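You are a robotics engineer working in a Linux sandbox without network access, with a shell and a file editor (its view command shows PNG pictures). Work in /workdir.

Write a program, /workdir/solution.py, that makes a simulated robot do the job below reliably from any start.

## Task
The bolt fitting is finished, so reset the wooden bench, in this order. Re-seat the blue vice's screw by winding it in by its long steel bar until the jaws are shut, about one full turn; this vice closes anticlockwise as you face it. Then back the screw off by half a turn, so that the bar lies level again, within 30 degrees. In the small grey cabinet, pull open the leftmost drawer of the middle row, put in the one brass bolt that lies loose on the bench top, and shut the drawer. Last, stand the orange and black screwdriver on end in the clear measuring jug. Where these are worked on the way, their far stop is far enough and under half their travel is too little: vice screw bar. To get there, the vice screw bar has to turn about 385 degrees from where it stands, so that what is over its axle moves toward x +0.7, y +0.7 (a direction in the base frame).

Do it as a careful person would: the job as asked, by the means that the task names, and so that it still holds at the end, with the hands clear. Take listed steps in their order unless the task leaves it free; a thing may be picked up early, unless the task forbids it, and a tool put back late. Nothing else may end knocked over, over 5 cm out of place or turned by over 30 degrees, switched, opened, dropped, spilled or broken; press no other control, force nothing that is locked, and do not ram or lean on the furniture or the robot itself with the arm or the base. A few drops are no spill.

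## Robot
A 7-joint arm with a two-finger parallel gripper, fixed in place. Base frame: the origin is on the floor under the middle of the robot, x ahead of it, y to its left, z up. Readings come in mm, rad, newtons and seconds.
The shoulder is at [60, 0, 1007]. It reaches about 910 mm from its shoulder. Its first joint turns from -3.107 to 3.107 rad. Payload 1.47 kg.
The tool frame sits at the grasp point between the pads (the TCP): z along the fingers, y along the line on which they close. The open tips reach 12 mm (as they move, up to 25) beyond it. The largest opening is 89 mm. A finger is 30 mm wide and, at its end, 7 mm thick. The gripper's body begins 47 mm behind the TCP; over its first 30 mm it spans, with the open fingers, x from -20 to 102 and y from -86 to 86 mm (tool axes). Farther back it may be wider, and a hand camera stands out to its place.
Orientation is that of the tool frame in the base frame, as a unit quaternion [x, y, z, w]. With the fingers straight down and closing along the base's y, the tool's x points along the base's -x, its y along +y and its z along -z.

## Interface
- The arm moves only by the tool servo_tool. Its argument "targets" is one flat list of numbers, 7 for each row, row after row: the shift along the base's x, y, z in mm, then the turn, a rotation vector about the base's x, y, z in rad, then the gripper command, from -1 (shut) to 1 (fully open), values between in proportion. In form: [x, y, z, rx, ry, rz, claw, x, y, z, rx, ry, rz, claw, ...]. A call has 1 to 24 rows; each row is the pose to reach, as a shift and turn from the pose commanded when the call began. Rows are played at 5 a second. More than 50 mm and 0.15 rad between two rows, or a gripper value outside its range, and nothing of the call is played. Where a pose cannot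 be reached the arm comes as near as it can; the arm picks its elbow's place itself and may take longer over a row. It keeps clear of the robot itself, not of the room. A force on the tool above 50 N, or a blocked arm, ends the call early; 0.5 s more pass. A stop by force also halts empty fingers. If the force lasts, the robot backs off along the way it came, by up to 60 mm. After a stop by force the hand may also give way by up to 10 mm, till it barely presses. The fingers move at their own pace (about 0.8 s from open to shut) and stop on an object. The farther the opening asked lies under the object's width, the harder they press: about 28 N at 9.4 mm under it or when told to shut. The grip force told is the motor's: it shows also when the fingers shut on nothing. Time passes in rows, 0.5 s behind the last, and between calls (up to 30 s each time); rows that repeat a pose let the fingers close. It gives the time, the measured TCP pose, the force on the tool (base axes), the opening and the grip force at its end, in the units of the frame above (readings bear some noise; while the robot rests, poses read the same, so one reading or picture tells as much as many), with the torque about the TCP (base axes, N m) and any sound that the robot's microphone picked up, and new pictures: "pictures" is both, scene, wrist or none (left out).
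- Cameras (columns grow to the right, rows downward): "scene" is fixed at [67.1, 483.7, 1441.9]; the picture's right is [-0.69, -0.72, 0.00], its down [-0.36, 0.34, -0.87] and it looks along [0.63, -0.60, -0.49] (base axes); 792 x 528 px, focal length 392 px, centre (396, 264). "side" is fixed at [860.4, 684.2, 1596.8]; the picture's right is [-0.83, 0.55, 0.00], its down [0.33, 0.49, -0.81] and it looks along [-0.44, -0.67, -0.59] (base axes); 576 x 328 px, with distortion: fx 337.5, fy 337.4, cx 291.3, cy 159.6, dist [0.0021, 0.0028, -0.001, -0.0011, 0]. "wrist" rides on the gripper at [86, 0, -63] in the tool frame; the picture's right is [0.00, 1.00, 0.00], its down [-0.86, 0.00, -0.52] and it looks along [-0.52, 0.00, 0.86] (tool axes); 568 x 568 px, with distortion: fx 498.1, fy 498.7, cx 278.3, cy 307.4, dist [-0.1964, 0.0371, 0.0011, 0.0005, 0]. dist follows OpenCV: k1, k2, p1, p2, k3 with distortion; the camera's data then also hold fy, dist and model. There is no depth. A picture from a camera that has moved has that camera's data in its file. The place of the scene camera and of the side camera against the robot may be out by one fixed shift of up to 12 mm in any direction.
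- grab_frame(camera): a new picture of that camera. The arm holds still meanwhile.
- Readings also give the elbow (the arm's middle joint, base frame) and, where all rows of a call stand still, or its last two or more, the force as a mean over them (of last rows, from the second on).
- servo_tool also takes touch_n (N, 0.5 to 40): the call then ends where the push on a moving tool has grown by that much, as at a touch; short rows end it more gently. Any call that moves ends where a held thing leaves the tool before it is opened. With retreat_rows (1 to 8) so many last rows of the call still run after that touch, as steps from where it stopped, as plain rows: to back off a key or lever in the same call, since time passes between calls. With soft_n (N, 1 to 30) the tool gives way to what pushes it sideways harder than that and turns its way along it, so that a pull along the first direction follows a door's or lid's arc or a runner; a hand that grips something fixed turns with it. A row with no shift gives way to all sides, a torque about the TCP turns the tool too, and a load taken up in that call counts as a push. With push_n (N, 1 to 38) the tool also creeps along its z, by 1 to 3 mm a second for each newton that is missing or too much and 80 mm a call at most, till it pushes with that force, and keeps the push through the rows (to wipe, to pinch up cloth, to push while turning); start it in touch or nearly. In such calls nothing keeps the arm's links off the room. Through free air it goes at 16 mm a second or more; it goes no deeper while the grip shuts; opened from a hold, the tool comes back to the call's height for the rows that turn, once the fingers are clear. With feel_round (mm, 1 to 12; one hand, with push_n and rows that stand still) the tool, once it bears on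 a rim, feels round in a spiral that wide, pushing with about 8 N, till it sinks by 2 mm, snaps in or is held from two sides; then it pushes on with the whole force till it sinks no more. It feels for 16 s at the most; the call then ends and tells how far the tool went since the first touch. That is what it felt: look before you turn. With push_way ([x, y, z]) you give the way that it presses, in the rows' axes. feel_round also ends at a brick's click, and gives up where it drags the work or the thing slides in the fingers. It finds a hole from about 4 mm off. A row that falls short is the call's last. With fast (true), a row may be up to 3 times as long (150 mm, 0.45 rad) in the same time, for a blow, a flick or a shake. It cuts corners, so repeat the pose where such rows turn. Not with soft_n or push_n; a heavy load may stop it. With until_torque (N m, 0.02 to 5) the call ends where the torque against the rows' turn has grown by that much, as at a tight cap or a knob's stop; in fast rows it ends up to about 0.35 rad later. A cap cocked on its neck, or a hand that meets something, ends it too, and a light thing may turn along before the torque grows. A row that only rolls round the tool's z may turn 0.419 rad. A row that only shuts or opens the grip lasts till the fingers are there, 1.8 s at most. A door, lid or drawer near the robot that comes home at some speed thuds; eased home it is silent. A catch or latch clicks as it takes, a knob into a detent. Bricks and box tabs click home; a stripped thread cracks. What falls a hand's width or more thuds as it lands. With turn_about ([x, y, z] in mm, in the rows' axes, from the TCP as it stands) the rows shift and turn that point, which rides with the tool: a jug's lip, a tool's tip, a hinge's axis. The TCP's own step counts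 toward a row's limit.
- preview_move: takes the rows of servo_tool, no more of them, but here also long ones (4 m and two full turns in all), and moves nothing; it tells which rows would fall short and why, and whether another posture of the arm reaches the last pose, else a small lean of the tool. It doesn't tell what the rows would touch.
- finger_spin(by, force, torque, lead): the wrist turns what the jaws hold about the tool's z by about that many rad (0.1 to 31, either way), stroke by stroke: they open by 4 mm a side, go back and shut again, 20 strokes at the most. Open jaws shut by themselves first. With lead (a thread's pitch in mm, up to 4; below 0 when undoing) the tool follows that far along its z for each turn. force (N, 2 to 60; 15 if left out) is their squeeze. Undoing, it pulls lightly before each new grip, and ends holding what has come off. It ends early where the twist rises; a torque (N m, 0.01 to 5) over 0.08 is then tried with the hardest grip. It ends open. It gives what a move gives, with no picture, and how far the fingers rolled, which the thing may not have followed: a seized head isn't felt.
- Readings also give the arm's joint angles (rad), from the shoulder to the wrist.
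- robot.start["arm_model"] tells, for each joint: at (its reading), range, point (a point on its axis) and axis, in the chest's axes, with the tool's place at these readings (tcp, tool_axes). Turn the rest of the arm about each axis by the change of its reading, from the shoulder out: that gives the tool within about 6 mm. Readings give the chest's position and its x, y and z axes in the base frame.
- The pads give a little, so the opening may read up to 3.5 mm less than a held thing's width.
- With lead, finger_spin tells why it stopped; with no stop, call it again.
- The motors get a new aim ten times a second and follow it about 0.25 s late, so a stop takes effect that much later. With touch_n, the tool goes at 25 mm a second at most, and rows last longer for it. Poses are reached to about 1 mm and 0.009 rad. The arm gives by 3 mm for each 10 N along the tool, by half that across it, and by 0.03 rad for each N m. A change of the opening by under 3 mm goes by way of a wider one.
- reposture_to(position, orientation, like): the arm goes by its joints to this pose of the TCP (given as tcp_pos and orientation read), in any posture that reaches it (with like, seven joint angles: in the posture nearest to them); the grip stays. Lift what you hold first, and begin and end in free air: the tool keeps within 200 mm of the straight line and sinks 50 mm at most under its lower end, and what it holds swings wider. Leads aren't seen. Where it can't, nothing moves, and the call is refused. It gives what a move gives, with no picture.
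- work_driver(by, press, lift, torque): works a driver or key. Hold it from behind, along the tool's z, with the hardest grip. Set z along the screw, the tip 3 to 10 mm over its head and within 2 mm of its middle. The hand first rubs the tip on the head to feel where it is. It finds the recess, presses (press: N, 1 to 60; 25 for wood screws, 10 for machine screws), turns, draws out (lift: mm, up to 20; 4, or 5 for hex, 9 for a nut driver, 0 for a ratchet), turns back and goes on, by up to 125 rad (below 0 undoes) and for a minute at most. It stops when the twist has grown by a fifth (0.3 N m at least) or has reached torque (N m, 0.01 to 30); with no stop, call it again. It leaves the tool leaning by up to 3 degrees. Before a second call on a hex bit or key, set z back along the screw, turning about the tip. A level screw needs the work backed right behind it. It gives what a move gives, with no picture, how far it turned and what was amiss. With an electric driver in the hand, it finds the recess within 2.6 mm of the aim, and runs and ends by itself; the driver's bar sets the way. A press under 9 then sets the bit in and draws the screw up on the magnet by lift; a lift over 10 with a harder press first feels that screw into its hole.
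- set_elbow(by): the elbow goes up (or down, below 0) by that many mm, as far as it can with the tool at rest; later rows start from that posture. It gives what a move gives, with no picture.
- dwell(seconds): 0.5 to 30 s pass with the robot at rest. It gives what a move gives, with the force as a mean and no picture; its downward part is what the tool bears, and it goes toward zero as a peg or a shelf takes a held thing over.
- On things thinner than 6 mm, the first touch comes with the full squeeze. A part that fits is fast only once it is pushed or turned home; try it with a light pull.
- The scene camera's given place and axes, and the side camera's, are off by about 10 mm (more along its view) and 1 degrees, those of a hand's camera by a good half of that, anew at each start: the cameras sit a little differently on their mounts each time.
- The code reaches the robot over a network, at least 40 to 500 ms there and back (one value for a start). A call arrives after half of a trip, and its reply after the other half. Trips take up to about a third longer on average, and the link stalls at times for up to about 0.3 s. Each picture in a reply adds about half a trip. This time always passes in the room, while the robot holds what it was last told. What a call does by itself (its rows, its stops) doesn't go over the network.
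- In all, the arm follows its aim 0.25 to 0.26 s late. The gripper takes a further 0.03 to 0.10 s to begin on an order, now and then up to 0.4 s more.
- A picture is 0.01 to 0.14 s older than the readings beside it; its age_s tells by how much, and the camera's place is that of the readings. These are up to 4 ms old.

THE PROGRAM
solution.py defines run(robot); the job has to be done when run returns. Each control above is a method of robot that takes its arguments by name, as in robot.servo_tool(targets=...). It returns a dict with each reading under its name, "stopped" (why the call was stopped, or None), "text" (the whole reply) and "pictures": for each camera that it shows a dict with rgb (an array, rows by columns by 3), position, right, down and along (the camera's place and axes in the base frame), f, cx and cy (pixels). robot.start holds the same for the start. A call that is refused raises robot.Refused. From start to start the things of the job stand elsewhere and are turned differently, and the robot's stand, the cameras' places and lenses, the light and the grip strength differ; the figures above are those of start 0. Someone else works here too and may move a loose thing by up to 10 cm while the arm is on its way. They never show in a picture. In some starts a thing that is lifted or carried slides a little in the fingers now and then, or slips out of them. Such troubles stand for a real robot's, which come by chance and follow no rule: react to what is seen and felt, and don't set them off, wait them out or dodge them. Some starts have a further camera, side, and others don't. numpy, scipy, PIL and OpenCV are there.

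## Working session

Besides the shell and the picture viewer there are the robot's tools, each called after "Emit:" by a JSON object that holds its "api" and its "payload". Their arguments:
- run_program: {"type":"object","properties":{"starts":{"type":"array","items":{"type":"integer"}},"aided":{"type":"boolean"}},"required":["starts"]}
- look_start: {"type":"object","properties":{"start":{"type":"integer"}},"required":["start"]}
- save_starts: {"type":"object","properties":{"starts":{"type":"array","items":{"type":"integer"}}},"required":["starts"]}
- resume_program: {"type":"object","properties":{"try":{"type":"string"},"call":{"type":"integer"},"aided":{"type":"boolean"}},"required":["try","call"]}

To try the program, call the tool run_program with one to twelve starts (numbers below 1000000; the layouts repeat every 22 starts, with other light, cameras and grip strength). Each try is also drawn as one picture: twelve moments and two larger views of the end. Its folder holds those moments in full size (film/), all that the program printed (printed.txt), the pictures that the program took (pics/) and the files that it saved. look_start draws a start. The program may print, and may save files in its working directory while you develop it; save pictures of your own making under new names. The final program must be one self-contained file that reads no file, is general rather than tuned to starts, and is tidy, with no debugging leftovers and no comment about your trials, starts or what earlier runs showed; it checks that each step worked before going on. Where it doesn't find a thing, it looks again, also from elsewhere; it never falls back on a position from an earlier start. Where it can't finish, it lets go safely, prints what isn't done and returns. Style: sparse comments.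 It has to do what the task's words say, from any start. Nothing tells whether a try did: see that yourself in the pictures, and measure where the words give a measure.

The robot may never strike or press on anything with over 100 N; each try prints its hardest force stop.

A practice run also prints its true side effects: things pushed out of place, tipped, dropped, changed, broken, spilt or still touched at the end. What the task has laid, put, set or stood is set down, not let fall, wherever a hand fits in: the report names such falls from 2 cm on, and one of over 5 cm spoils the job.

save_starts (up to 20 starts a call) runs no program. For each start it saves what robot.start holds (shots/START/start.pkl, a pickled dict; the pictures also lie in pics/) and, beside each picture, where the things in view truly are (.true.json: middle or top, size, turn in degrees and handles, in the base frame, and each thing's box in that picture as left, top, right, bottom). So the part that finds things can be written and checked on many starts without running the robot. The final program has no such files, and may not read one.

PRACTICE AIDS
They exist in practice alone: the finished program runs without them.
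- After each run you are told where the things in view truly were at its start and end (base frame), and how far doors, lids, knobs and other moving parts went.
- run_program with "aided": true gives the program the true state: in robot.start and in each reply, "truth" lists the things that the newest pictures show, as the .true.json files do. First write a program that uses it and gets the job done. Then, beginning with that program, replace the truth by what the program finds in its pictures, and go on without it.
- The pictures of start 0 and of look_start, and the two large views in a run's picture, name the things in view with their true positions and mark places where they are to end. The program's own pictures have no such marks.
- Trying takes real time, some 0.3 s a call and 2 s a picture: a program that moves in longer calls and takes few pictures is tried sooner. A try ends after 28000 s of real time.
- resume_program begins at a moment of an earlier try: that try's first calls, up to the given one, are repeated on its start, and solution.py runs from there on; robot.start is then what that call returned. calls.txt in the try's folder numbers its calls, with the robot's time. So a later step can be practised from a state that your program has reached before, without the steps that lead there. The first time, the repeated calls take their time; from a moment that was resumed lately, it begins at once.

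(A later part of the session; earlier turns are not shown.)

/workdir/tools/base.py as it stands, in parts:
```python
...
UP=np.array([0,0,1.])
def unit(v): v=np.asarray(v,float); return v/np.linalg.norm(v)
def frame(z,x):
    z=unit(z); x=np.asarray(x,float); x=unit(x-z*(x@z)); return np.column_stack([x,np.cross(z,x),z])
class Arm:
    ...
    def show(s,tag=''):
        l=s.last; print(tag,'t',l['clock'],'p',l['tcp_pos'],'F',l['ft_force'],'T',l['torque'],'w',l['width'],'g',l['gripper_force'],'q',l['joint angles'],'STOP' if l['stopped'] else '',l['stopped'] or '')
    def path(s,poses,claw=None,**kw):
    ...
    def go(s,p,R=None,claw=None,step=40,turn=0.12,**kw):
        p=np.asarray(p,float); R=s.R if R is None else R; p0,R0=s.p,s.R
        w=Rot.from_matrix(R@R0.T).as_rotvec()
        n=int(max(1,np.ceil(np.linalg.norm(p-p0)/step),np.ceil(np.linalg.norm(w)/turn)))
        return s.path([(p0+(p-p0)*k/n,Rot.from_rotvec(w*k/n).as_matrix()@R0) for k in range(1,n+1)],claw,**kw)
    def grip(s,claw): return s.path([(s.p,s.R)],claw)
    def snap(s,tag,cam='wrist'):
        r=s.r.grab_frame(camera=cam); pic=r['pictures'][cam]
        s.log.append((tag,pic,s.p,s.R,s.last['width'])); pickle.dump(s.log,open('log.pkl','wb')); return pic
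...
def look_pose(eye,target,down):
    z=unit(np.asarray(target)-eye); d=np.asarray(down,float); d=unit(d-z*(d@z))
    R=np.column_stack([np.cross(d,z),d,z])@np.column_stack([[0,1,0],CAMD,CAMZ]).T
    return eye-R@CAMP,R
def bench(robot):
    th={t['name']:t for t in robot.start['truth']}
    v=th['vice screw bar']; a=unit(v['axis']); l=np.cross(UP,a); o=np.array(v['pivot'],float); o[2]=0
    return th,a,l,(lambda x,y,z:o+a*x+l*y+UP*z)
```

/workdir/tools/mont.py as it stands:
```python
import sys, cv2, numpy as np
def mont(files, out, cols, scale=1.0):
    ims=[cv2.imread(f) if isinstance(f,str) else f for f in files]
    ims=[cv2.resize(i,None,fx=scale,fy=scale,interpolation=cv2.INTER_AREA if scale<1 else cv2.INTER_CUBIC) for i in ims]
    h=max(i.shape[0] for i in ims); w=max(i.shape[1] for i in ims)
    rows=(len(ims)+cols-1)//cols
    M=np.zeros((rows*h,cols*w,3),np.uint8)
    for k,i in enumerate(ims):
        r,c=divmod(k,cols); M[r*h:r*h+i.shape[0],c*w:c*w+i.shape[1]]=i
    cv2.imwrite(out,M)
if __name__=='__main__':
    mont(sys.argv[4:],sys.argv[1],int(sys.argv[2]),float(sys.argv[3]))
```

View /workdir/view/m1.png

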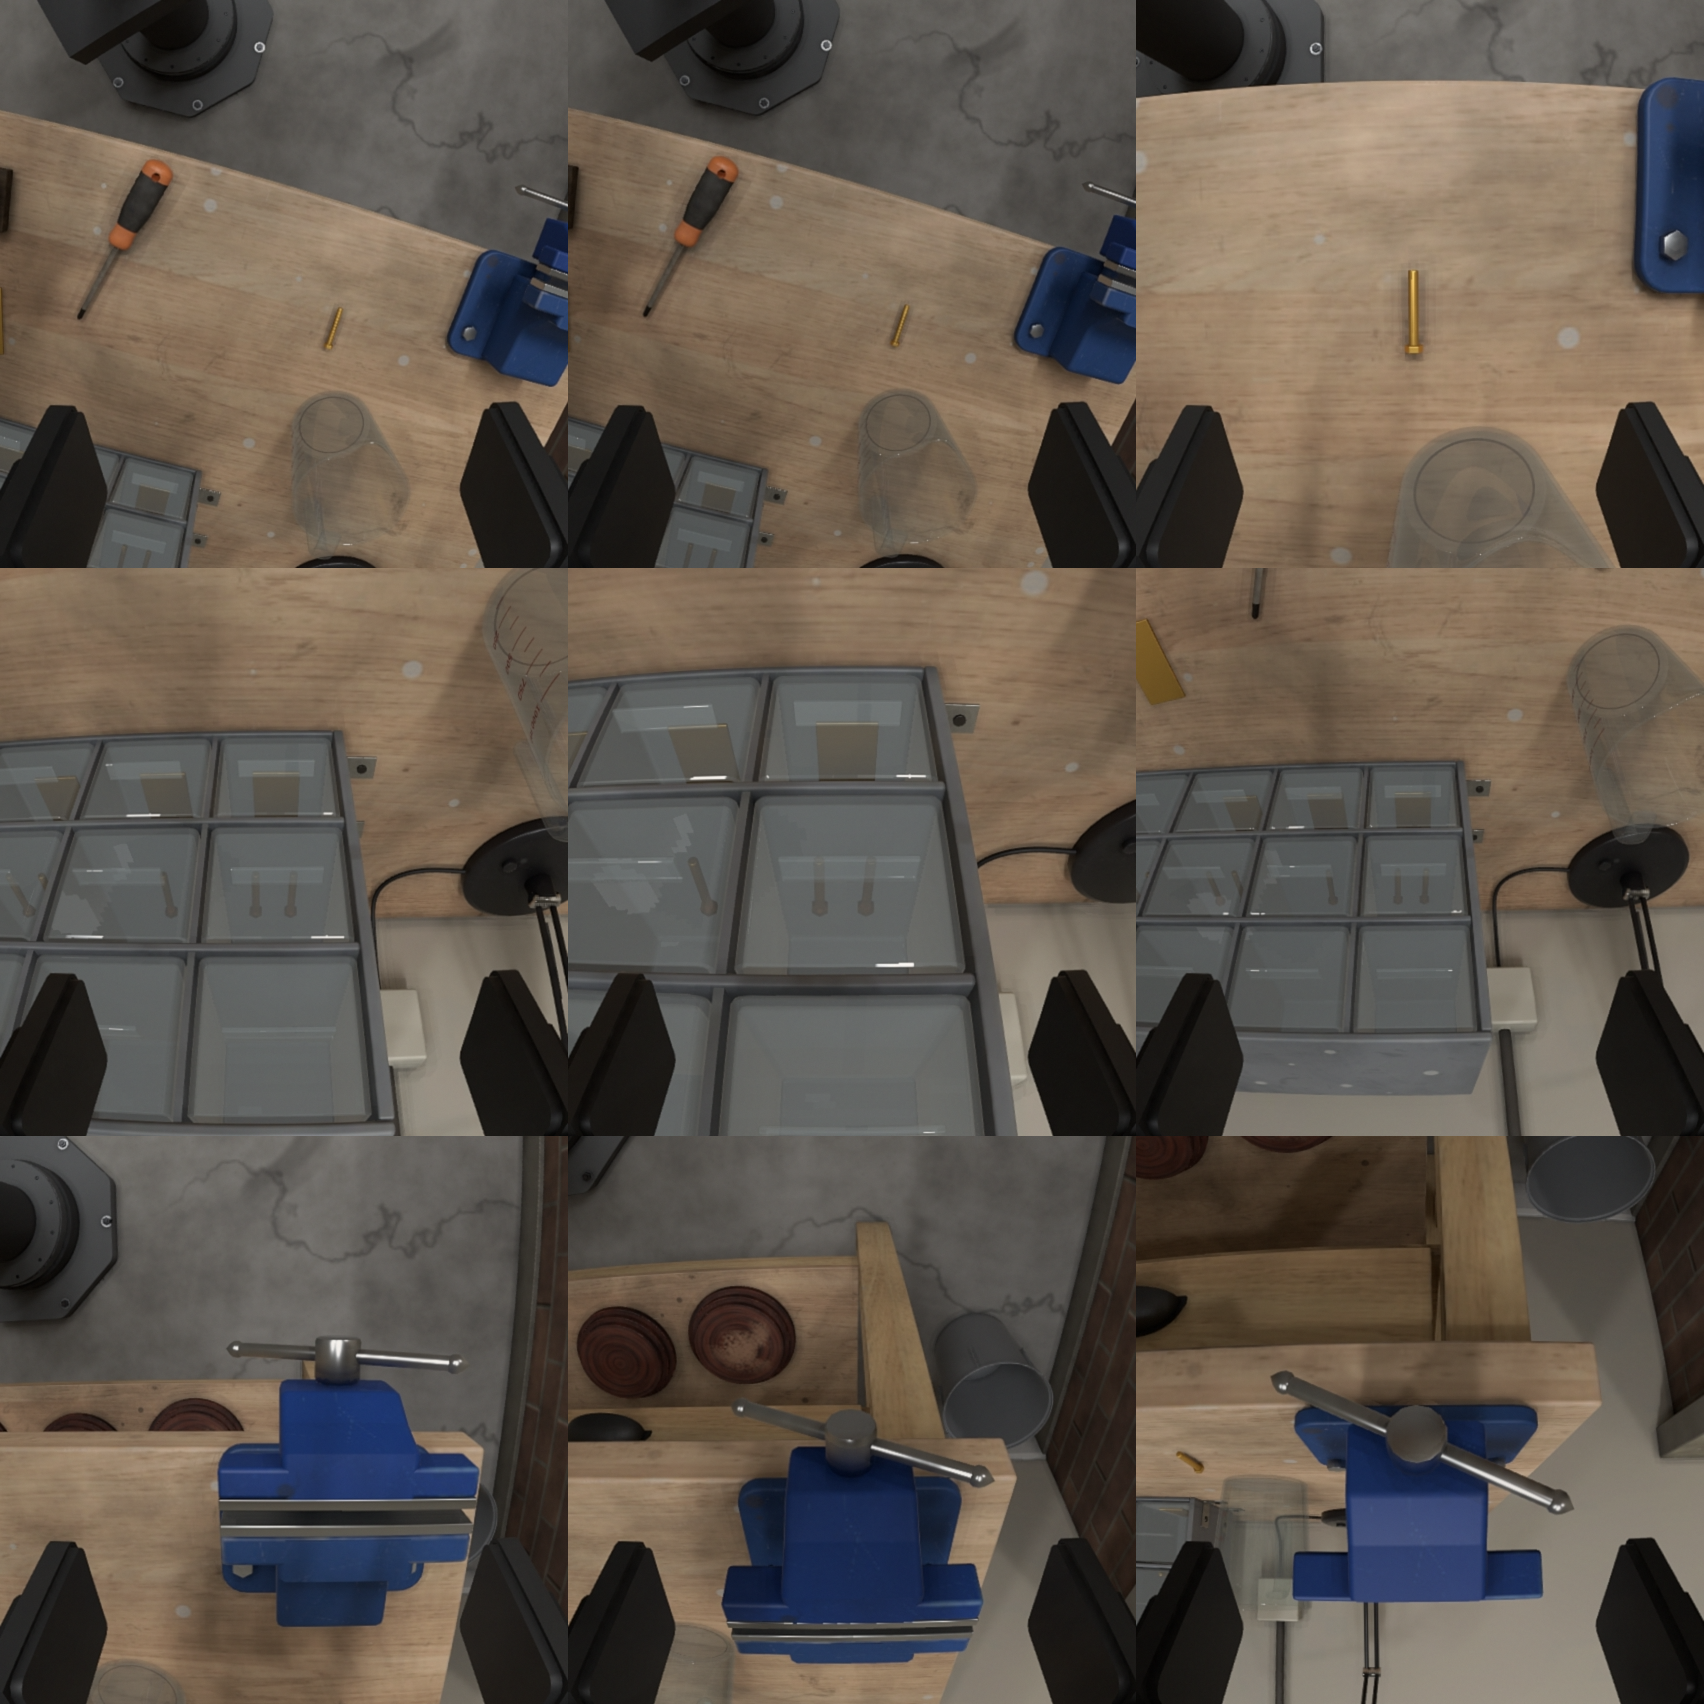

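```bash
cd /workdir; cat >> tools/base.py <<'E'
class Kin:
    def __init__(s,start):
        m=start['arm_model']; s.q0=np.array(m['at']); s.lim=np.array(m['range'])
        c=np.array(start['chest position'],float); C=np.array(start['chest axes'],float).T
        s.pt=np.array(m['point'])@C.T+c; s.ax=np.array(m['axis'])@C.T; s.ax/=np.linalg.norm(s.ax,axis=1)[:,None]
        s.tcp=C@np.array(m['tcp'])+c; s.R0=C@np.array(m['tool_axes']).T
        s.K=[np.array([[0,-a[2],a[1]],[a[2],0,-a[0]],[-a[1],a[0],0]]) for a in s.ax]; s.K2=[k@k for k in s.K]
    def fk(s,q):
        R=np.eye(3); t=np.zeros(3); P=np.zeros((7,3)); Ax=np.zeros((7,3))
        for i in range(7):
            P[i]=R@s.pt[i]+t; Ax[i]=R@s.ax[i]; d=q[i]-s.q0[i]
            Ri=np.eye(3)+np.sin(d)*s.K[i]+(1-np.cos(d))*s.K2[i]
            R=R@Ri; t=P[i]-R@s.pt[i]
        return R@s.tcp+t,R@s.R0,P,Ax
    def ik(s,p,R,q,rest=None,iters=60):
        q=np.array(q,float)
        for it in range(iters):
            p1,R1,P,Ax=s.fk(q)
            e=np.r_[(p-p1)/300,Rot.from_matrix(R@R1.T).as_rotvec()]
            J=np.vstack([np.cross(Ax,p1-P).T/300,Ax.T])
            Ji=J.T@np.linalg.inv(J@J.T+2e-3*np.eye(6))
            dq=Ji@e
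            if rest is not None and it<iters-15: dq+=(np.eye(7)-Ji@J)@((rest-q)*[.1,.1,.3,0,.3,.1,.05])
            m=np.abs(dq).max()
            q=np.clip(q+dq*min(1,0.4/max(m,1e-9)),s.lim[:,0]+.03,s.lim[:,1]-.03)
            if m<1e-4: break
        return q,np.linalg.norm(e)*300
E
cat tools/base.py > solution.py; cat >> solution.py <<'E'
def run(robot):
    A=Arm(robot); th,a,l,B=bench(robot); K=Kin(robot.start)
    sc=robot.start['pictures']['scene']
    c=sc['position']+sc['along']*380+sc['down']*60
    for tag,x in (('face',-sc['along']),('side',sc['right'])):
        R=frame(sc['down'],x)
        q,e=K.ik(c,R,[0.8,0,0,1.3,0,1.5,0],np.array([0.8,0,0,1.3,0,1.5,0])); print(q.round(2),e)
        A.last=robot.reposture_to(position=list(c),orientation=list(Rot.from_matrix(R).as_quat()),like=list(q)); A.show(tag); print(A.last['text'][:150])
        for cl in ((1,0,-0.6,-1) if tag=='face' else (-1,)):
            A.grip(cl); A.show(tag); A.snap(tag,'scene'); A.snap(tag)
E
```

```text
(no output)
```

Emit:
{"api": "run_program", "payload": {"starts": [0], "aided": true}}

```text
start 0: the program ran to its end; ended at 15 s after 17 calls; force stops 0; side effects: none; picture: runs/004_start0/film.png
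truly, at the start (base frame, mm): vice screw bar middle [602.0, 303.0, 886.0], turned to 385.0 degrees (shut 0.0, open 200.0); middle left small parts cabinet drawer middle [706.0, -330.0, 977.0], slid to 0.0 (shut 0.0, open 125.0); brass bolt middle [597.0, -3.0, 844.0], turned -45.0 degrees; middle left small parts cabinet drawer inside top [707.0, -331.0, 949.0], turned -135.0 degrees; cross screwdriver middle [395.0, -165.0, 855.0], turned -61.0 degrees; measuring jug middle [725.0, -74.0, 912.0], turned -45.0 degrees
truly, at the end (base frame, mm): vice screw bar middle [602.0, 303.0, 886.0], turned to 385.0 degrees (shut 0.0, open 200.0); middle left small parts cabinet drawer middle [706.0, -330.0, 977.0], slid to 0.0 (shut 0.0, open 125.0); brass bolt middle [597.0, -3.0, 844.0], turned -45.0 degrees; cross screwdriver middle [395.0, -165.0, 855.0], turned -61.0 degrees; measuring jug middle [725.0, -74.0, 912.0], turned -45.0 degrees
truly, parts that move: vice screw bar turns from 0 (shut) to 200 (open) degrees: 385 at the start, 385 to 385 on the way, 385 at the end; middle left small parts cabinet drawer slides from 0 (shut) to 125 (open) mm: 0 at the start, 0 to 0 on the way, 0 at the end
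[ 0.82 -0.32 -0.22  1.75  0.45  1.78 -1.69] 0.12429088533543223
face t 1.8 p [285.1, 276.7, 1201.9] F [0.2, -0.1, 0.2] T [-0.01, 0.01, -0.01] w 88.5 g 0.1 q [0.817, -0.311, -0.22, 1.749, 0.447, 1.787, -1.693]  
clock: 1.8
tcp_pos: [285.1, 276.7, 1201.9]
orientation: [0.359, 0.898, 0.093, -0.237]
ft_force: [0.2, -0.1, 0.2]
torque: [-0.01, 0.01, -0.01]
width: 8
face t 2.7 p [284.9, 276.5, 1202.1] F [-0.5, -0.2, 0.3] T [0.04, 0.01, 0.03] w 88.5 g 0.0 q [0.817, -0.314, -0.22, 1.751, 0.449, 1.785, -1.695]  
face t 5.0 p [284.9, 276.5, 1202.1] F [0.4, -0.5, -0.6] T [0.03, 0.02, 0.03] w 44.2 g 0.0 q [0.817, -0.314, -0.22, 1.751, 0.449, 1.785, -1.695]  
face t 7.4 p [284.9, 276.5, 1202.1] F [0.1, -0.7, -0.1] T [0.01, -0.03, 0.0] w 18.0 g 0.1 q [0.817, -0.314, -0.22, 1.751, 0.449, 1.785, -1.695]  
face t 9.5 p [284.9, 276.5, 1202.1] F [-0.6, -0.4, -0.5] T [-0.03, -0.01, 0.01] w 0.2 g 22.2 q [0.817, -0.314, -0.22, 1.751, 0.449, 1.785, -1.695]  
[ 1.42 -0.42 -0.64  1.77  0.27  1.7  -3.02] 20.875882595237975
side t 12.9 p [285.1, 275.8, 1202.0] F [-0.4, -0.6, -0.6] T [0.04, -0.03, 0.0] w 0.2 g 22.3 q [1.492, -0.443, -0.681, 1.77, 0.244, 1.698, -3.06]  
clock: 12.9
tcp_pos: [285.1, 275.8, 1202.0]
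orientation: [-0.381, 0.889, 0.234, -0.101]
ft_force: [-0.4, -0.6, -0.6]
torque: [0.04, -0.03, 0.0]
width:
side t 13.8 p [284.9, 275.9, 1202.2] F [0.2, 1.3, 0.3] T [0.01, -0.03, 0.02] w 0.2 g 22.0 q [1.491, -0.443, -0.679, 1.77, 0.244, 1.696, -3.058]
```

```bash
cd /workdir; cat >> tools/base.py <<'E'
def project(pic,P):
    P=np.asarray(P,float); d=P-pic['position']; z=d@pic['along']; x=d@pic['right']/z; y=d@pic['down']/z
    if 'dist' in pic:
        k1,k2,p1,p2,k3=pic['dist']; r2=x*x+y*y; g=1+r2*(k1+r2*(k2+r2*k3))
        x,y=x*g+2*p1*x*y+p2*(r2+2*x*x),y*g+p1*(r2+2*y*y)+2*p2*x*y
    return np.stack([pic['cx']+pic['f']*x,pic['cy']+pic.get('fy',pic['f'])*y],-1)
E
python3 - <<'E'
import sys; sys.path.insert(0,'/workdir/tools')
from base import *; from mont import mont
L=pickle.load(open('runs/004_start0/log.pkl','rb')); ims=[]
for k in (0,2,6,8):
    tag,pic,p,R,w=L[k]
    u,z=np.meshgrid(np.arange(-130,130,.6),np.arange(-200,50,.6))
    ax=R[:,1] if tag=='face' else R[:,0]
    uv=project(pic,p+u[...,None]*ax+z[...,None]*R[:,2]).astype(np.float32)
    im=cv2.remap(pic['rgb'][...,::-1],uv[...,0],uv[...,1],cv2.INTER_CUBIC)
    im=(255*(im/255.)**.6).astype(np.uint8).copy()
    for g in range(-120,121,20): cv2.line(im,(int((g+130)/.6),0),(int((g+130)/.6),999),(0,200,0) if g else (0,0,255),1)
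    for g in range(-200,41,20): cv2.line(im,(0,int((g+200)/.6)),(999,int((g+200)/.6)),(0,200,0) if g else (0,0,255),1)
    ims.append(im)
for k in (3,5,7): ims.append(cv2.resize(L[k][1]['rgb'][...,::-1],(417,417)))
mont(ims,'view/m1.png',4)
E
```

```text
(no output)
```

View /workdir/view/m1.png

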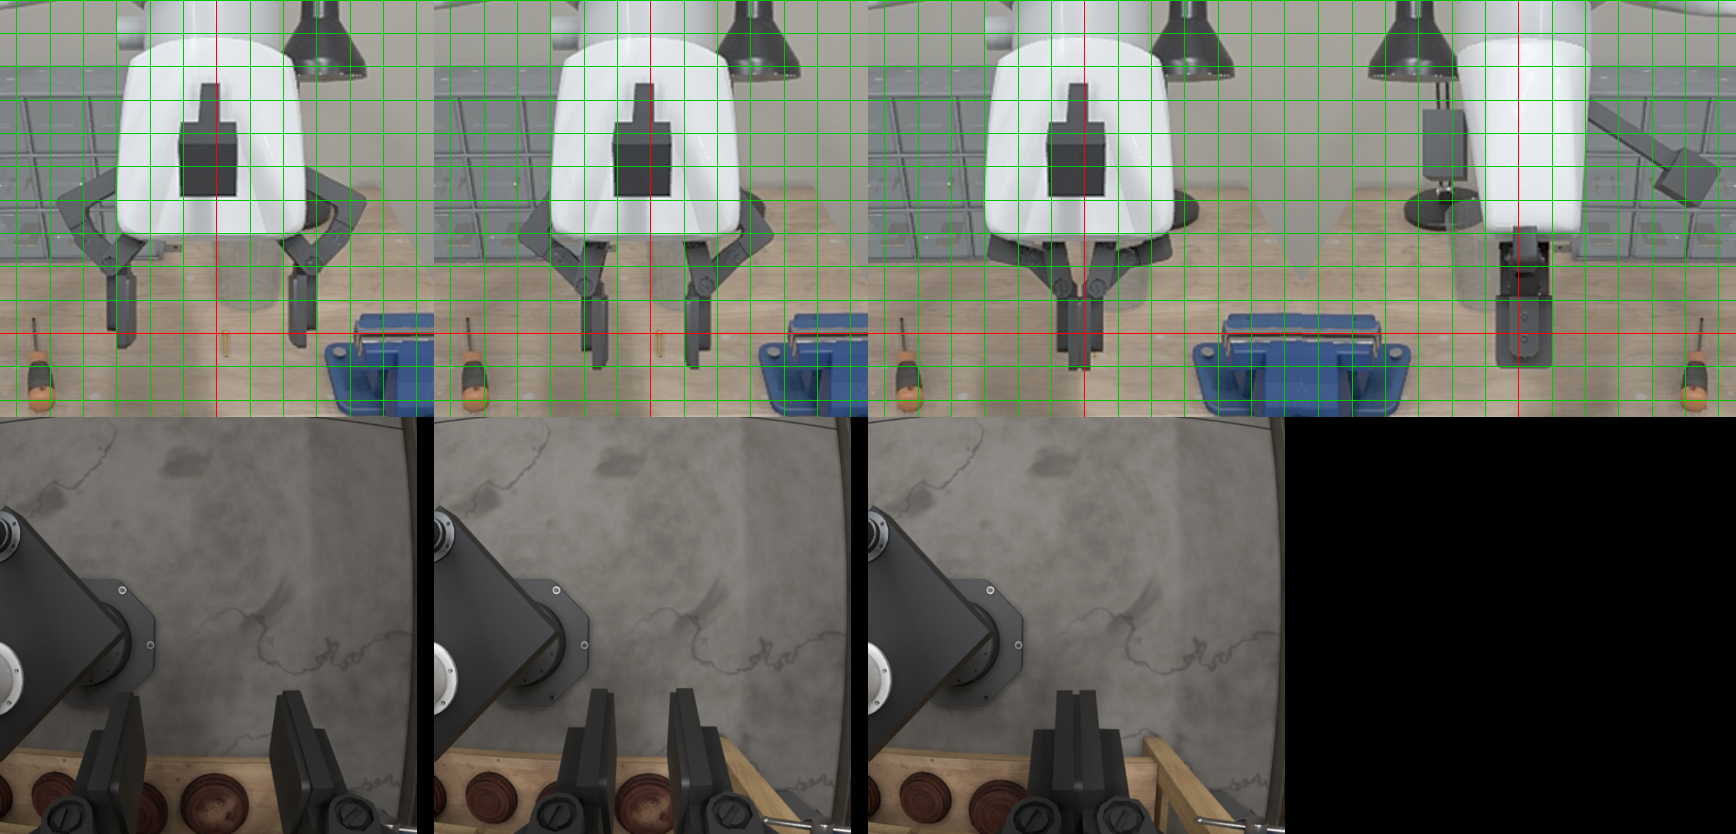

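```bash
cd /workdir; cat >> tools/base.py <<'E'
def repose(A,K,p,R):
    az=np.arctan2(p[1],p[0]-60); rest=np.array([az,0.3,0,1.3,0,1.5,0]); best=None
    for q5,q7 in ((0,0),(0,2),(0,-2),(1.5,0),(-1.5,0),(2.5,0),(-2.5,0)):
        q,e=K.ik(p,R,rest+[0,0,0,0,q5,0,q7],rest)
        c=e*10+np.abs(q-rest)@[1,1,1,0,.5,.5,.3]
        if best is None or c<best[0]: best=(c,q,e)
    print('ik',best[1].round(2),round(best[2],1))
    A.last=A.r.reposture_to(position=[float(x) for x in p],orientation=[float(x) for x in Rot.from_matrix(R).as_quat()],like=[float(x) for x in best[1]])
def now(A,name):
    r=A.r.grab_frame(camera='scene')
    return [t.get('now',t.get('centre')) for t in r['truth'] if t['name']==name]
E
cat tools/base.py > solution.py; cat >> solution.py <<'E'
def run(robot):
    A=Arm(robot); th,a,l,B=bench(robot); K=Kin(robot.start)
    y=np.radians(10); R=frame(a*np.cos(y)+l*np.sin(y),UP)
    def peg(ang,depth,r=56):
        t=np.radians(ang); return B(depth,-r*np.cos(t),886+r*np.sin(t))-R[:,2]*23
    A.grip(-1)
    repose(A,K,peg(90,-100)+UP*120,R); A.show('pre'); A.snap('pre')
    A.go(peg(90,-60),R); A.show('front'); A.snap('front')
    A.go(peg(90,2),R,touch_n=6); A.show('in'); A.snap('in')
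    ang=90
    while ang<600:
        A.path([(peg(ang+k*10,2+max(0,ang+k*10-140)/60),R) for k in range(1,7)],touch_n=15); ang+=60
        d=A.p+R[:,2]*23-B(0,0,886); F=np.array(A.last['ft_force'])
        print(ang,'peg',round(np.degrees(np.arctan2(d[2],-d@l))),'F',(F@a).round(1),(F@l).round(1),F[2],A.last['clock'],A.last['stopped'],now(A,'vice screw bar'))
        if A.last['stopped']: print(A.last['text']); break
    A.snap('shut'); A.show('shut')
    A.go(A.p-a*60,R); A.snap('out'); A.go(A.p+UP*250-l*100,R)
    t=np.radians(15); R=frame(a*np.cos(t)-UP*np.sin(t),UP)
    A.grip(0.8)
    repose(A,K,B(280,-374,1100),R); A.show('drw')
    A.go(B(340,-374,996),R); A.snap('drw0')
    A.go(B(440,-374,996),R,touch_n=3); A.show('touch'); print((A.p-B(0,0,0))@a); A.snap('touch')
    A.go(A.p-a*9,R); A.grip(-1); A.show('grip'); A.snap('grip')
    for k in range(4):
        A.go(A.p-a*30,R,step=10); A.show('pull'); print(now(A,'middle left small parts cabinet drawer'))
    A.snap('open'); A.grip(0.8); A.go(A.p-a*40,R); A.go(A.p+UP*100,R)
    for eye,tg in ((B(330,-374,1230),B(370,-374,950)),(B(330,-500,1200),B(370,-374,980)),(B(360,-560,1060),B(370,-374,980))):
        p,R=look_pose(eye,tg,-a if eye[2]>1220 else -UP); repose(A,K,p,R); A.snap('look'); A.show()
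    A.snap('e','side'); A.snap('e','scene')
E
```

```text
(no output)
```

Emit:
{"api": "run_program", "payload": {"starts": [0], "aided": true}}

```text
start 0: the program ran to its end; ended at 87 s after 56 calls; force stops 1, the hardest at 50 N; side effects: cabinet drawer7 is still touched; picture: runs/005_start0/film.png
truly, at the start (base frame, mm): vice screw bar middle [602.0, 303.0, 886.0], turned to 385.0 degrees (shut 0.0, open 200.0); middle left small parts cabinet drawer middle [706.0, -330.0, 977.0], slid to 0.0 (shut 0.0, open 125.0); brass bolt middle [597.0, -3.0, 844.0], turned -45.0 degrees; middle left small parts cabinet drawer inside top [707.0, -331.0, 949.0], turned -135.0 degrees; cross screwdriver middle [395.0, -165.0, 855.0], turned -61.0 degrees; measuring jug middle [725.0, -74.0, 912.0], turned -45.0 degrees
truly, at the end (base frame, mm): vice screw bar middle [606.0, 299.0, 886.0], turned to -0.0 degrees (shut 0.0, open 200.0); middle left small parts cabinet drawer middle [622.0, -246.0, 977.0], slid to 119.8 (shut 0.0, open 125.0); brass bolt middle [597.0, -3.0, 844.0], turned -45.0 degrees; middle left small parts cabinet drawer inside top [623.0, -247.0, 949.0], turned -135.0 degrees; cross screwdriver middle [395.0, -165.0, 855.0], turned -61.0 degrees; measuring jug middle [725.0, -74.0, 912.0], turned -45.0 degrees; brass bolt middle [607.0, -254.0, 953.0], turned -47.0 degrees; brass bolt middle [627.0, -234.0, 953.0], turned -47.0 degrees; middle second small parts cabinet drawer middle [638.0, -399.0, 977.0], slid to 0.0 (shut 0.0, open 125.0); top second small parts cabinet drawer middle [638.0, -399.0, 1074.0], slid to 0.0 (shut 0.0, open 125.0); middle third small parts cabinet drawer middle [569.0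, -468.0, 977.0], slid to -0.0 (shut 0.0, open 125.0); bottom second small parts cabinet drawer middle [638.0, -399.0, 880.0], slid to 0.0 (shut 0.0, open 125.0); top left small parts cabinet drawer middle [706.0, -330.0, 1074.0], slid to 0.0 (shut 0.0, open 125.0); top third small parts cabinet drawer middle [569.0, -468.0, 1074.0], slid to 0.0 (shut 0.0, open 125.0); blank brass plaque middle [639.0, -400.0, 853.0], turned -45.0 degrees; bottom left small parts cabinet drawer middle [706.0, -330.0, 880.0], slid to 0.0 (shut 0.0, open 125.0)
truly, parts that move: vice screw bar turns from 0 (shut) to 200 (open) degrees: 385 at the start, -0 to 385 on the way, -0 at the end; middle left small parts cabinet drawer slides from 0 (shut) to 125 (open) mm: 0 at the start, 0 to 119.8 on the way, 119.8 at the end; vice jaw slides from 0 (shut) to 80 (open) mm: 6.4 at the start, -0 to 6.4 on the way, -0 at the end; left finishing bench drawer slides from 0 (shut) to 425 (open) mm: 0 at the start, 0 to 0 on the way, 0 at the end; top left small parts cabinet drawer slides from 0 (shut) to 125 (open) mm: 0 at the start, 0 to 0 on the way, 0 at the end; top second small parts cabinet drawer slides from 0 (shut) to 125 (open) mm: 0 at the start, 0 to 0 on the way, 0 at the end; middle second small parts cabinet drawer slides from 0 (shut) to 125 (open) mm: 0 at the start, 0 to 0 on the way, 0 at the end; top third small parts cabinet drawer slides from 0 (shut) to 125 (open) mm: 0 at the start, 0 to 0 on the way, 0 at the end
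, 0.0], [0.0, 1.0, 0.0], [0.0, 0.0, 1.0]]
stopped in row 3: the force on the tool changed by as much as was asked; the commanded pose now lies on the row's line, as far along as the tool got
shut t 41.1 p [638.2, 336.6, 906.3] F [-0.4, -1.1, 0.9] T [-0.01, 0.02, 0.0] w 0.0 g 23.3 q [1.155, 0.932, -0.374, 1.471, -1.379, 1.342, 2.358] STOP stopped in row 3: the force on the tool changed by as much as was asked; the commanded pose now lies on the row's line, as far along as the tool got
ik [ 0.01 -0.    0.12  2.37  1.27 -0.93 -0.76] 0.7
drw t 52.6 p [546.0, -170.7, 1100.1] F [0.0, 0.8, -0.1] T [-0.01, 0.01, -0.03] w 80.4 g 0.0 q [0.255, -0.003, -0.124, 2.365, 1.269, -0.929, -0.77]  
touch t 58.7 p [641.2, -262.3, 996.4] F [-1.4, 1.2, 1.1] T [0.01, -0.06, 0.05] w 80.4 g 0.7 q [0.061, 0.48, -0.236, 2.136, 0.82, -0.836, -0.312] STOP stopped in row 3: the force on the tool changed by as much as was asked; the commanded pose now lies on the row's line, as far along as the tool got
411.88970004116396
grip t 62.1 p [633.9, -257.7, 995.8] F [-6.9, -1.8, -0.7] T [0.0, -0.04, 0.67] w 55.6 g 28.1 q [0.08, 0.469, -0.236, 2.155, 0.855, -0.852, -0.328]  
pull t 64.2 p [613.0, -237.2, 995.5] F [-0.7, -1.0, 0.8] T [-0.12, 0.13, -0.94] w 55.6 g 27.7 q [0.103, 0.408, -0.218, 2.26, 0.85, -0.904, -0.305]  
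[29.3]
pull t 66.0 p [591.5, -215.6, 995.9] F [-1.8, -2.5, -0.9] T [0.32, -0.31, 0.45] w 55.6 g 27.9 q [0.14, 0.346, -0.197, 2.351, 0.892, -0.944, -0.316]  
[59.8]
pull t 67.8 p [571.8, -196.0, 995.8] F [-1.6, -3.0, 0.6] T [0.29, -0.27, 0.58] w 55.6 g 27.2 q [0.173, 0.305, -0.175, 2.428, 0.922, -1.0, -0.302]  
[87.4]
pull t 69.7 p [549.4, -173.3, 995.9] F [-3.6, -4.9, 0.6] T [0.14, -0.21, 0.77] w 55.6 g 28.5 q [0.216, 0.253, -0.143, 2.501, 0.993, -1.044, -0.314]  
[119.5]
ik [-0.42 -0.23  0.14  2.08 -0.44  0.72  0.76] 0.2
 t 78.1 p [562.8, -187.2, 1127.2] F [-0.1, -0.9, 0.2] T [0.04, 0.01, 0.0] w 80.5 g 0.1 q [-0.428, -0.232, 0.152, 2.084, -0.438, 0.717, 0.764]  
ik [-0.84 -0.01 -0.1   2.01  1.17  1.26 -1.89] 0.0
 t 82.6 p [505.9, -288.0, 1094.3] F [0.6, -0.5, 0.1] T [0.02, 0.01, -0.03] w 80.5 g 0.1 q [-0.682, -0.016, -0.264, 2.009, 1.162, 1.25, -1.894]  
ik [-1.39  0.68  0.41  1.78  1.33  1.64 -2.38] 0.0
 t 85.1 p [532.9, -286.1, 990.1] F [-0.9, 1.4, 1.5] T [-0.02, 0.0, -0.06] w 80.5 g 0.0 q [-1.086, 0.393, 0.126, 1.874, 1.262, 1.473, -2.182] STOP the force on the tool passed its limit at 50 N (the readings are from after the stop); the commanded pose is now the measured one
```

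```bash
cd /workdir; head -16 runs/005_start0/printed.txt | cut -c1-200; cat > tools/showlog.py <<'E'
import sys,pickle,cv2; sys.path.insert(0,'/workdir/tools')
from mont import mont
L=pickle.load(open(sys.argv[1]+'/log.pkl','rb')); ims=[]
idx=[int(x) for x in sys.argv[4:]] or range(len(L))
for k in idx:
    e=L[k]; im=e[1]['rgb'][...,::-1].copy(); cv2.putText(im,f'{k} {e[0]}',(5,25),0,.8,(0,255,255),2); ims.append(im[:,:568] if im.shape[1]<600 else im[:,112:680])
mont(ims,'/workdir/view/m1.png',int(sys.argv[2]),float(sys.argv[3]))
E
python3 tools/showlog.py runs/005_start0 4 0.75 0 1 3 4 5 7 8 9 10 11 12 13
```

```text
ik [ 1.4   0.55 -0.36  1.65 -1.35  1.57  2.16] 0.3
pre t 8.0 p [523.4, 376.2, 1062.3] F [0.5, 0.9, -0.3] T [0.0, 0.02, -0.02] w 0.0 g 23.1 q [1.405, 0.548, -0.37, 1.656, -1.347, 1.567, 2.157]  
front t 10.0 p [553.2, 347.6, 942.9] F [1.1, -0.1, 1.0] T [0.03, 0.05, 0.02] w 0.0 g 22.8 q [1.316, 0.731, -0.358, 1.7, -1.344, 1.459, 2.377]  
in t 13.6 p [593.6, 304.9, 942.5] F [-0.9, -1.0, -0.7] T [-0.01, 0.01, 0.03] w 0.0 g 22.7 q [1.246, 0.703, -0.4, 1.758, -1.415, 1.363, 2.409]  
150 peg 152 F -0.1 -1.6 1.9 17.2 None [366.7]
210 peg -148 F -0.8 0.7 1.2 20.7 None [301.6]
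270 peg -93 F -0.4 2.0 0.0 24.2 None [248.3]
330 peg -29 F 0.1 0.2 -1.2 28.0 None [188.3]
390 peg 32 F 0.4 -0.0 -1.6 31.6 None [130.9]
450 peg 90 F 0.4 -1.4 1.0 35.2 None [72.0]
510 peg 152 F -0.6 -0.9 1.9 38.8 None [7.5]
570 peg 159 F 0.5 -1.1 0.9 41.1 stopped in row 3: the force on the tool changed by as much as was asked; the commanded pose now lies on the row's line, as far along as the tool got [-0.0]
clock: 41.1
tcp_pos: [638.2, 336.6, 906.3]
orientation: [0.673, -0.218, 0.674, 0.213]
ft_force: [-0.4, -1.1, 0.9]
```

View /workdir/view/m1.png

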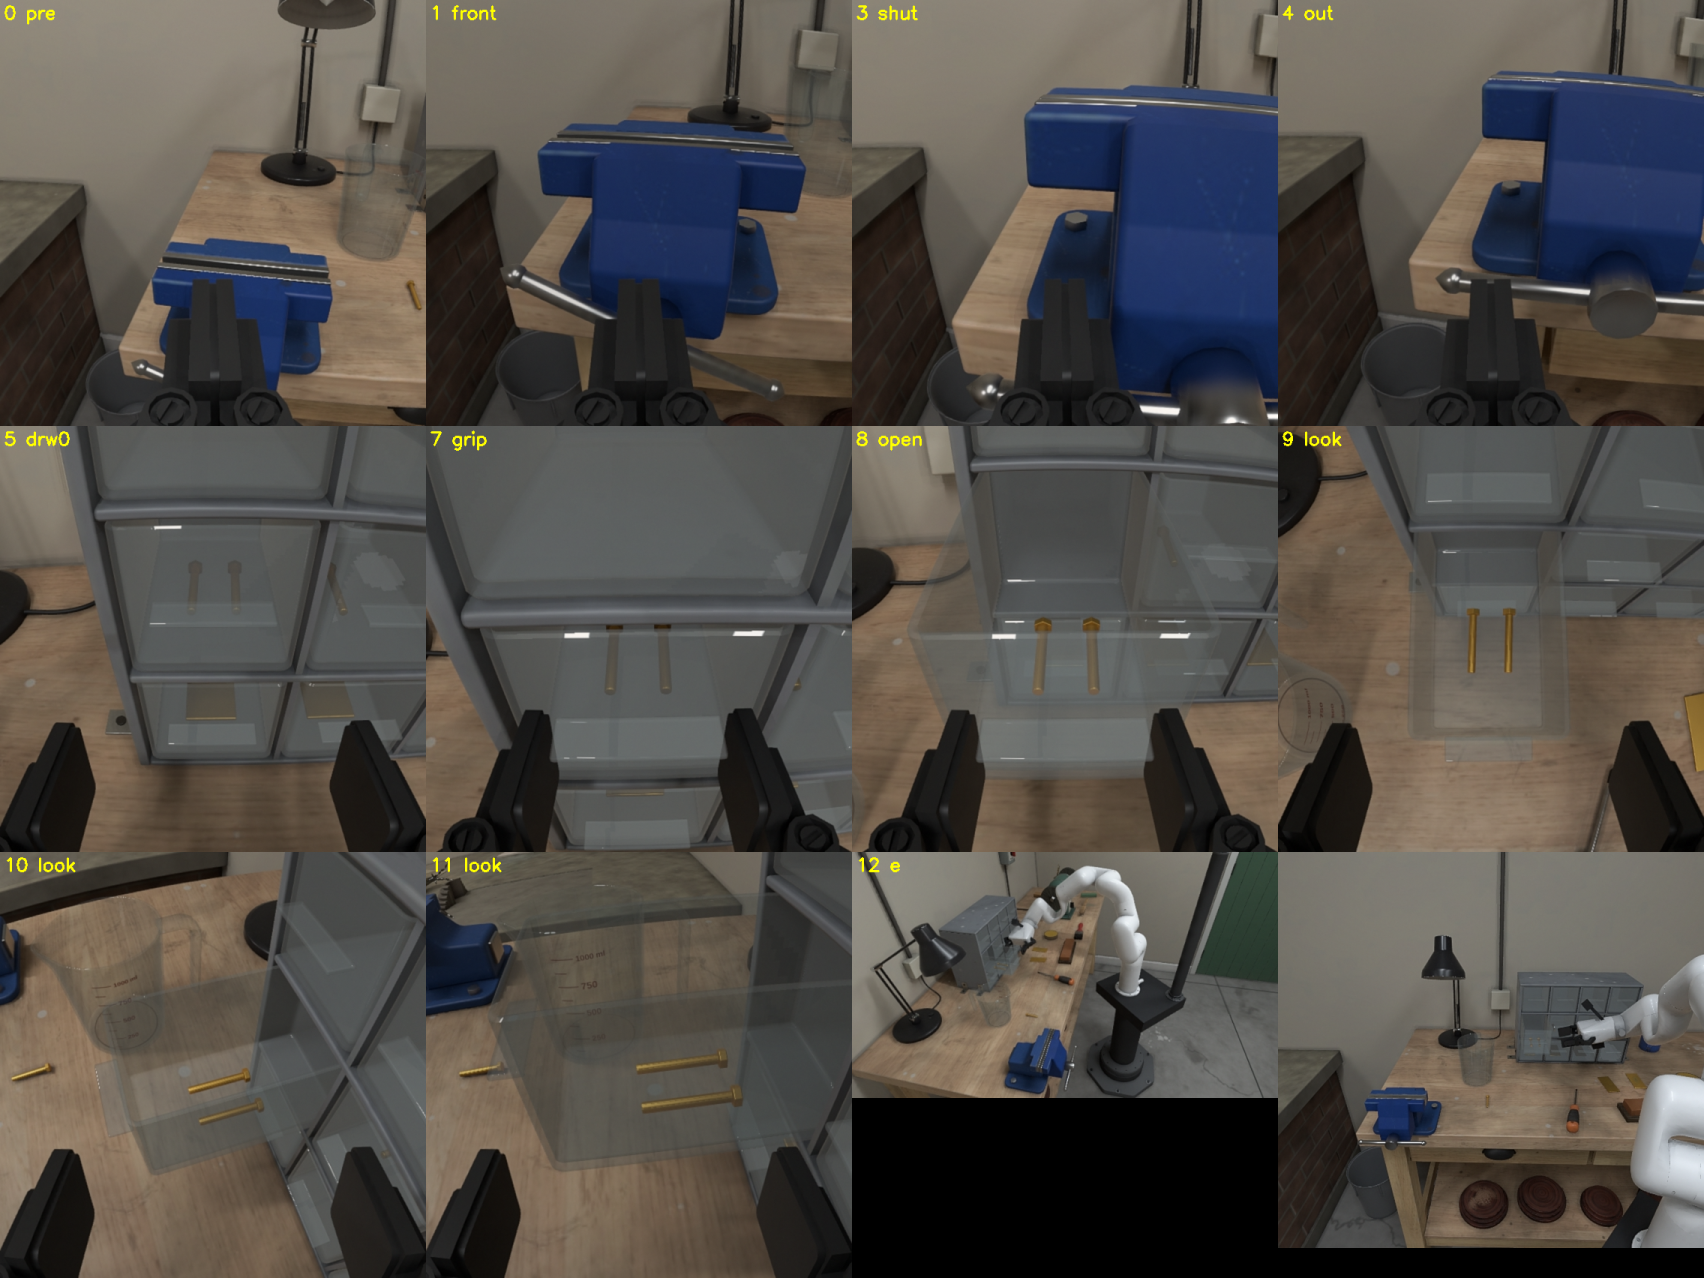

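```bash
cd /workdir; sed -n '40,52p' runs/005_start0/calls.txt | tr '\n' ';'; cat tools/base.py > solution.py; cat >> solution.py <<'E'
def run(robot):
    A=Arm(robot); a=unit([1,-1,0]); l=np.cross(UP,a); o=np.array([613.3,291.8,0]); B=lambda x,y,z:o+a*x+l*y+UP*z
    K=Kin(robot.start)
    def rel(): d=A.p-o; return np.round([d@a,d@l,d[2]],1)
    A.go(B(340,-374,1120)); A.grip(-0.86)
    for yaw,x,y in ((180,345,-374),(150,350,-374),(135,355,-374),(120,360,-374),(105,364,-374),(90,364,-374),(90,350,-374),(90,312,-374),(180,350,-374+42.5)):
        t=np.radians(yaw); R=frame(-UP,a*np.cos(t)-l*np.sin(t))
        if yaw==180 and y==-374: repose(A,K,B(x,y,1120),R)
        A.go(B(x,y,1080),R)
        A.go(B(x,y,978),R,touch_n=3); print(yaw,x,y,rel(),'tip above floor',round(A.p[2]-24-949,1),bool(A.last['stopped']),A.last['ft_force'],A.last['torque'],A.last['joint angles'])
        A.snap(str(yaw))
        A.go(B(x,y,1080),R)
E
```

```text
40 66.3 s grab_frame;41 67.8 s servo_tool;42 68.2 s grab_frame;43 69.7 s servo_tool;44 70.0 s grab_frame;45 70.5 s grab_frame;46 72.0 s servo_tool;47 73.1 s servo_tool;48 74.6 s servo_tool;49 78.1 s reposture_to;50 78.4 s grab_frame;51 82.6 s reposture_to;52 83.0 s grab_frame;
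```

Emit:
{"api": "resume_program", "payload": {"try": "005_start0", "call": 50}}

```text
start 0: the program ran to its end; ended at 139 s after 39 calls; force stops 0; side effects: none; picture: runs/006_start0/film.png
truly, at the start (base frame, mm): vice screw bar middle [602.0, 303.0, 886.0], turned to 385.0 degrees (shut 0.0, open 200.0); middle left small parts cabinet drawer middle [706.0, -330.0, 977.0], slid to 0.0 (shut 0.0, open 125.0); brass bolt middle [597.0, -3.0, 844.0], turned -45.0 degrees; middle left small parts cabinet drawer inside top [707.0, -331.0, 949.0], turned -135.0 degrees; cross screwdriver middle [395.0, -165.0, 855.0], turned -61.0 degrees; measuring jug middle [725.0, -74.0, 912.0], turned -45.0 degrees
truly, at the end (base frame, mm): vice screw bar middle [606.0, 299.0, 886.0], turned to -0.0 degrees (shut 0.0, open 200.0); middle left small parts cabinet drawer middle [621.0, -245.0, 977.0], slid to 120.3 (shut 0.0, open 125.0); brass bolt middle [597.0, -3.0, 844.0], turned -45.0 degrees; middle left small parts cabinet drawer inside top [622.0, -246.0, 949.0], turned -135.0 degrees; cross screwdriver middle [395.0, -165.0, 855.0], turned -61.0 degrees; measuring jug middle [725.0, -74.0, 912.0], turned -45.0 degrees; brass bolt middle [626.0, -234.0, 953.0], turned -47.0 degrees; brass bolt middle [607.0, -254.0, 953.0], turned -47.0 degrees; top left small parts cabinet drawer middle [706.0, -330.0, 1074.0], slid to 0.0 (shut 0.0, open 125.0); top second small parts cabinet drawer middle [638.0, -399.0, 1074.0], slid to 0.0 (shut 0.0, open 125.0); middle second small parts cabinet drawer middle [638.0, -399.0, 977.0], slid to 0.0 (shut 0.0, open 125.0); brass bolt middle [643.0, -388.0, 953.0], turned -47.0 degrees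; bottom left small parts cabinet drawer middle [706.0, -330.0, 880.0], slid to 0.0 (shut 0.0, open 125.0); blank brass plaque middle [707.0, -331.0, 853.0], turned -45.0 degrees; top third small parts cabinet drawer middle [569.0, -468.0, 1074.0], slid to 0.0 (shut 0.0, open 125.0); bottom second small parts cabinet drawer middle [638.0, -399.0, 880.0], slid to 0.0 (shut 0.0, open 125.0)
truly, parts that move: vice screw bar turns from 0 (shut) to 200 (open) degrees: 385 at the start, -0 to 385 on the way, -0 at the end; middle left small parts cabinet drawer slides from 0 (shut) to 125 (open) mm: 0 at the start, 0 to 120.7 on the way, 120.3 at the end; vice jaw slides from 0 (shut) to 80 (open) mm: 6.4 at the start, -0 to 6.4 on the way, -0 at the end; left finishing bench drawer slides from 0 (shut) to 425 (open) mm: 0 at the start, 0 to 0 on the way, 0 at the end; top left small parts cabinet drawer slides from 0 (shut) to 125 (open) mm: 0 at the start, 0 to 0 on the way, 0 at the end; top second small parts cabinet drawer slides from 0 (shut) to 125 (open) mm: 0 at the start, 0 to 0 on the way, 0 at the end; middle second small parts cabinet drawer slides from 0 (shut) to 125 (open) mm: 0 at the start, 0 to 0 on the way, 0 at the end; top third small parts cabinet drawer slides from 0 (shut) to 125 (open) mm: 0 at the start, 0 to 0 on the way, 0 at the end
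ik [-0.43  0.42  0.07  1.05 -0.03  1.68 -2.73] 0.1
180 345 -374 [ 345.9 -376.6  999. ] tip above floor 26.0 True [1.8, 0.4, 0.1] [-0.02, 0.03, 0.02] [-0.483, 0.344, 0.113, 1.508, -0.038, 1.29, -2.723]
150 350 -374 [ 349.  -372.4  997.8] tip above floor 24.8 True [-0.5, -0.2, 1.4] [0.07, 0.01, 0.01] [-1.025, 0.485, 0.841, 1.471, -0.363, 1.347, -3.04]
135 355 -374 [ 356.5 -374.7  994.7] tip above floor 21.7 True [0.9, -0.2, 0.3] [-0.03, 0.04, 0.03] [-1.267, 1.042, 1.618, 1.379, -1.056, 1.71, -2.978]
120 360 -374 [ 356.9 -378.4 1065.7] tip above floor 92.7 False [0.0, -0.3, -0.2] [-0.04, 0.0, -0.02] [-1.047, 1.295, 2.124, 1.129, -1.524, 2.182, -3.054]
105 364 -374 [ 356.6 -378.8 1064.1] tip above floor 91.1 False [0.3, 0.8, -0.1] [-0.01, 0.06, 0.01] [-1.049, 1.297, 2.122, 1.131, -1.522, 2.183, -3.061]
90 364 -374 [ 356.8 -379.  1063.7] tip above floor 90.7 False [0.2, -0.5, 0.0] [-0.02, -0.01, -0.01] [-1.049, 1.299, 2.122, 1.131, -1.522, 2.182, -3.06]
90 350 -374 [ 356.8 -379.  1063.7] tip above floor 90.7 False [-0.6, 0.7, -0.4] [-0.01, -0.03, -0.02] [-1.049, 1.299, 2.122, 1.131, -1.522, 2.182, -3.06]
90 312 -374 [ 356.7 -379.2 1062.5] tip above floor 89.5 False [-0.4, 1.1, 0.1] [0.02, 0.01, 0.01] [-1.052, 1.3, 2.122, 1.136, -1.52, 2.18, -3.06]
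180 350 -331.5 [ 349.2 -330.2  985.3] tip above floor 12.3 True [-0.4, -0.4, -0.7] [0.01, 0.0, -0.02] [-1.049, 1.447, 2.056, 1.316, -1.566, 2.068, -2.053]
```

```bash
cd /workdir; cat tools/base.py > solution.py; cat >> solution.py <<'E'
def run(robot):
    A=Arm(robot); a=unit([1,-1,0]); l=np.cross(UP,a); o=np.array([613.3,291.8,0]); B=lambda x,y,z:o+a*x+l*y+UP*z
    K=Kin(robot.start)
    def rel(p): d=p-o; return np.round([d@a,d@l,d[2]],1)
    A.go(B(340,-374,1120)); A.grip(-0.86)
    first=True
    for yaw,x,y,tilt in ((130,352,-374,0),(120,352,-374,0),(120,360,-374,0),(110,358,-374,0),(110,364,-374,0),(90,364,-374,0),(90,358,-374,0),(90,345,-374,0),(90,335,-374,0),(90,345,-374,-10),(90,335,-374,-15),(90,370,-374,8),(90,375,-374,0)):
        t=np.radians(yaw); R=Rot.from_rotvec(-l*np.radians(tilt)).as_matrix()@frame(-UP,a*np.cos(t)+l*np.sin(t))
        P=lambda h:B(x,y,h)-R[:,2]*24
        if first: repose(A,K,B(x,y,1120),R); first=False
        A.go(P(1045)-a*(max(0,x-345)),R); A.go(P(1020),R,touch_n=3)
        if not A.last['stopped']: A.go(P(957),R,touch_n=3)
        print(yaw,x,y,tilt,rel(A.p+A.R[:,2]*24)-[0,0,949],bool(A.last['stopped']),A.last['ft_force'],A.last['torque'],A.last['joint angles'][-1])
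        A.go(A.p+UP*40-a*3,R)
        A.go(P(1045)-a*(max(0,x-345)),R)
E
```

```text
(no output)
```

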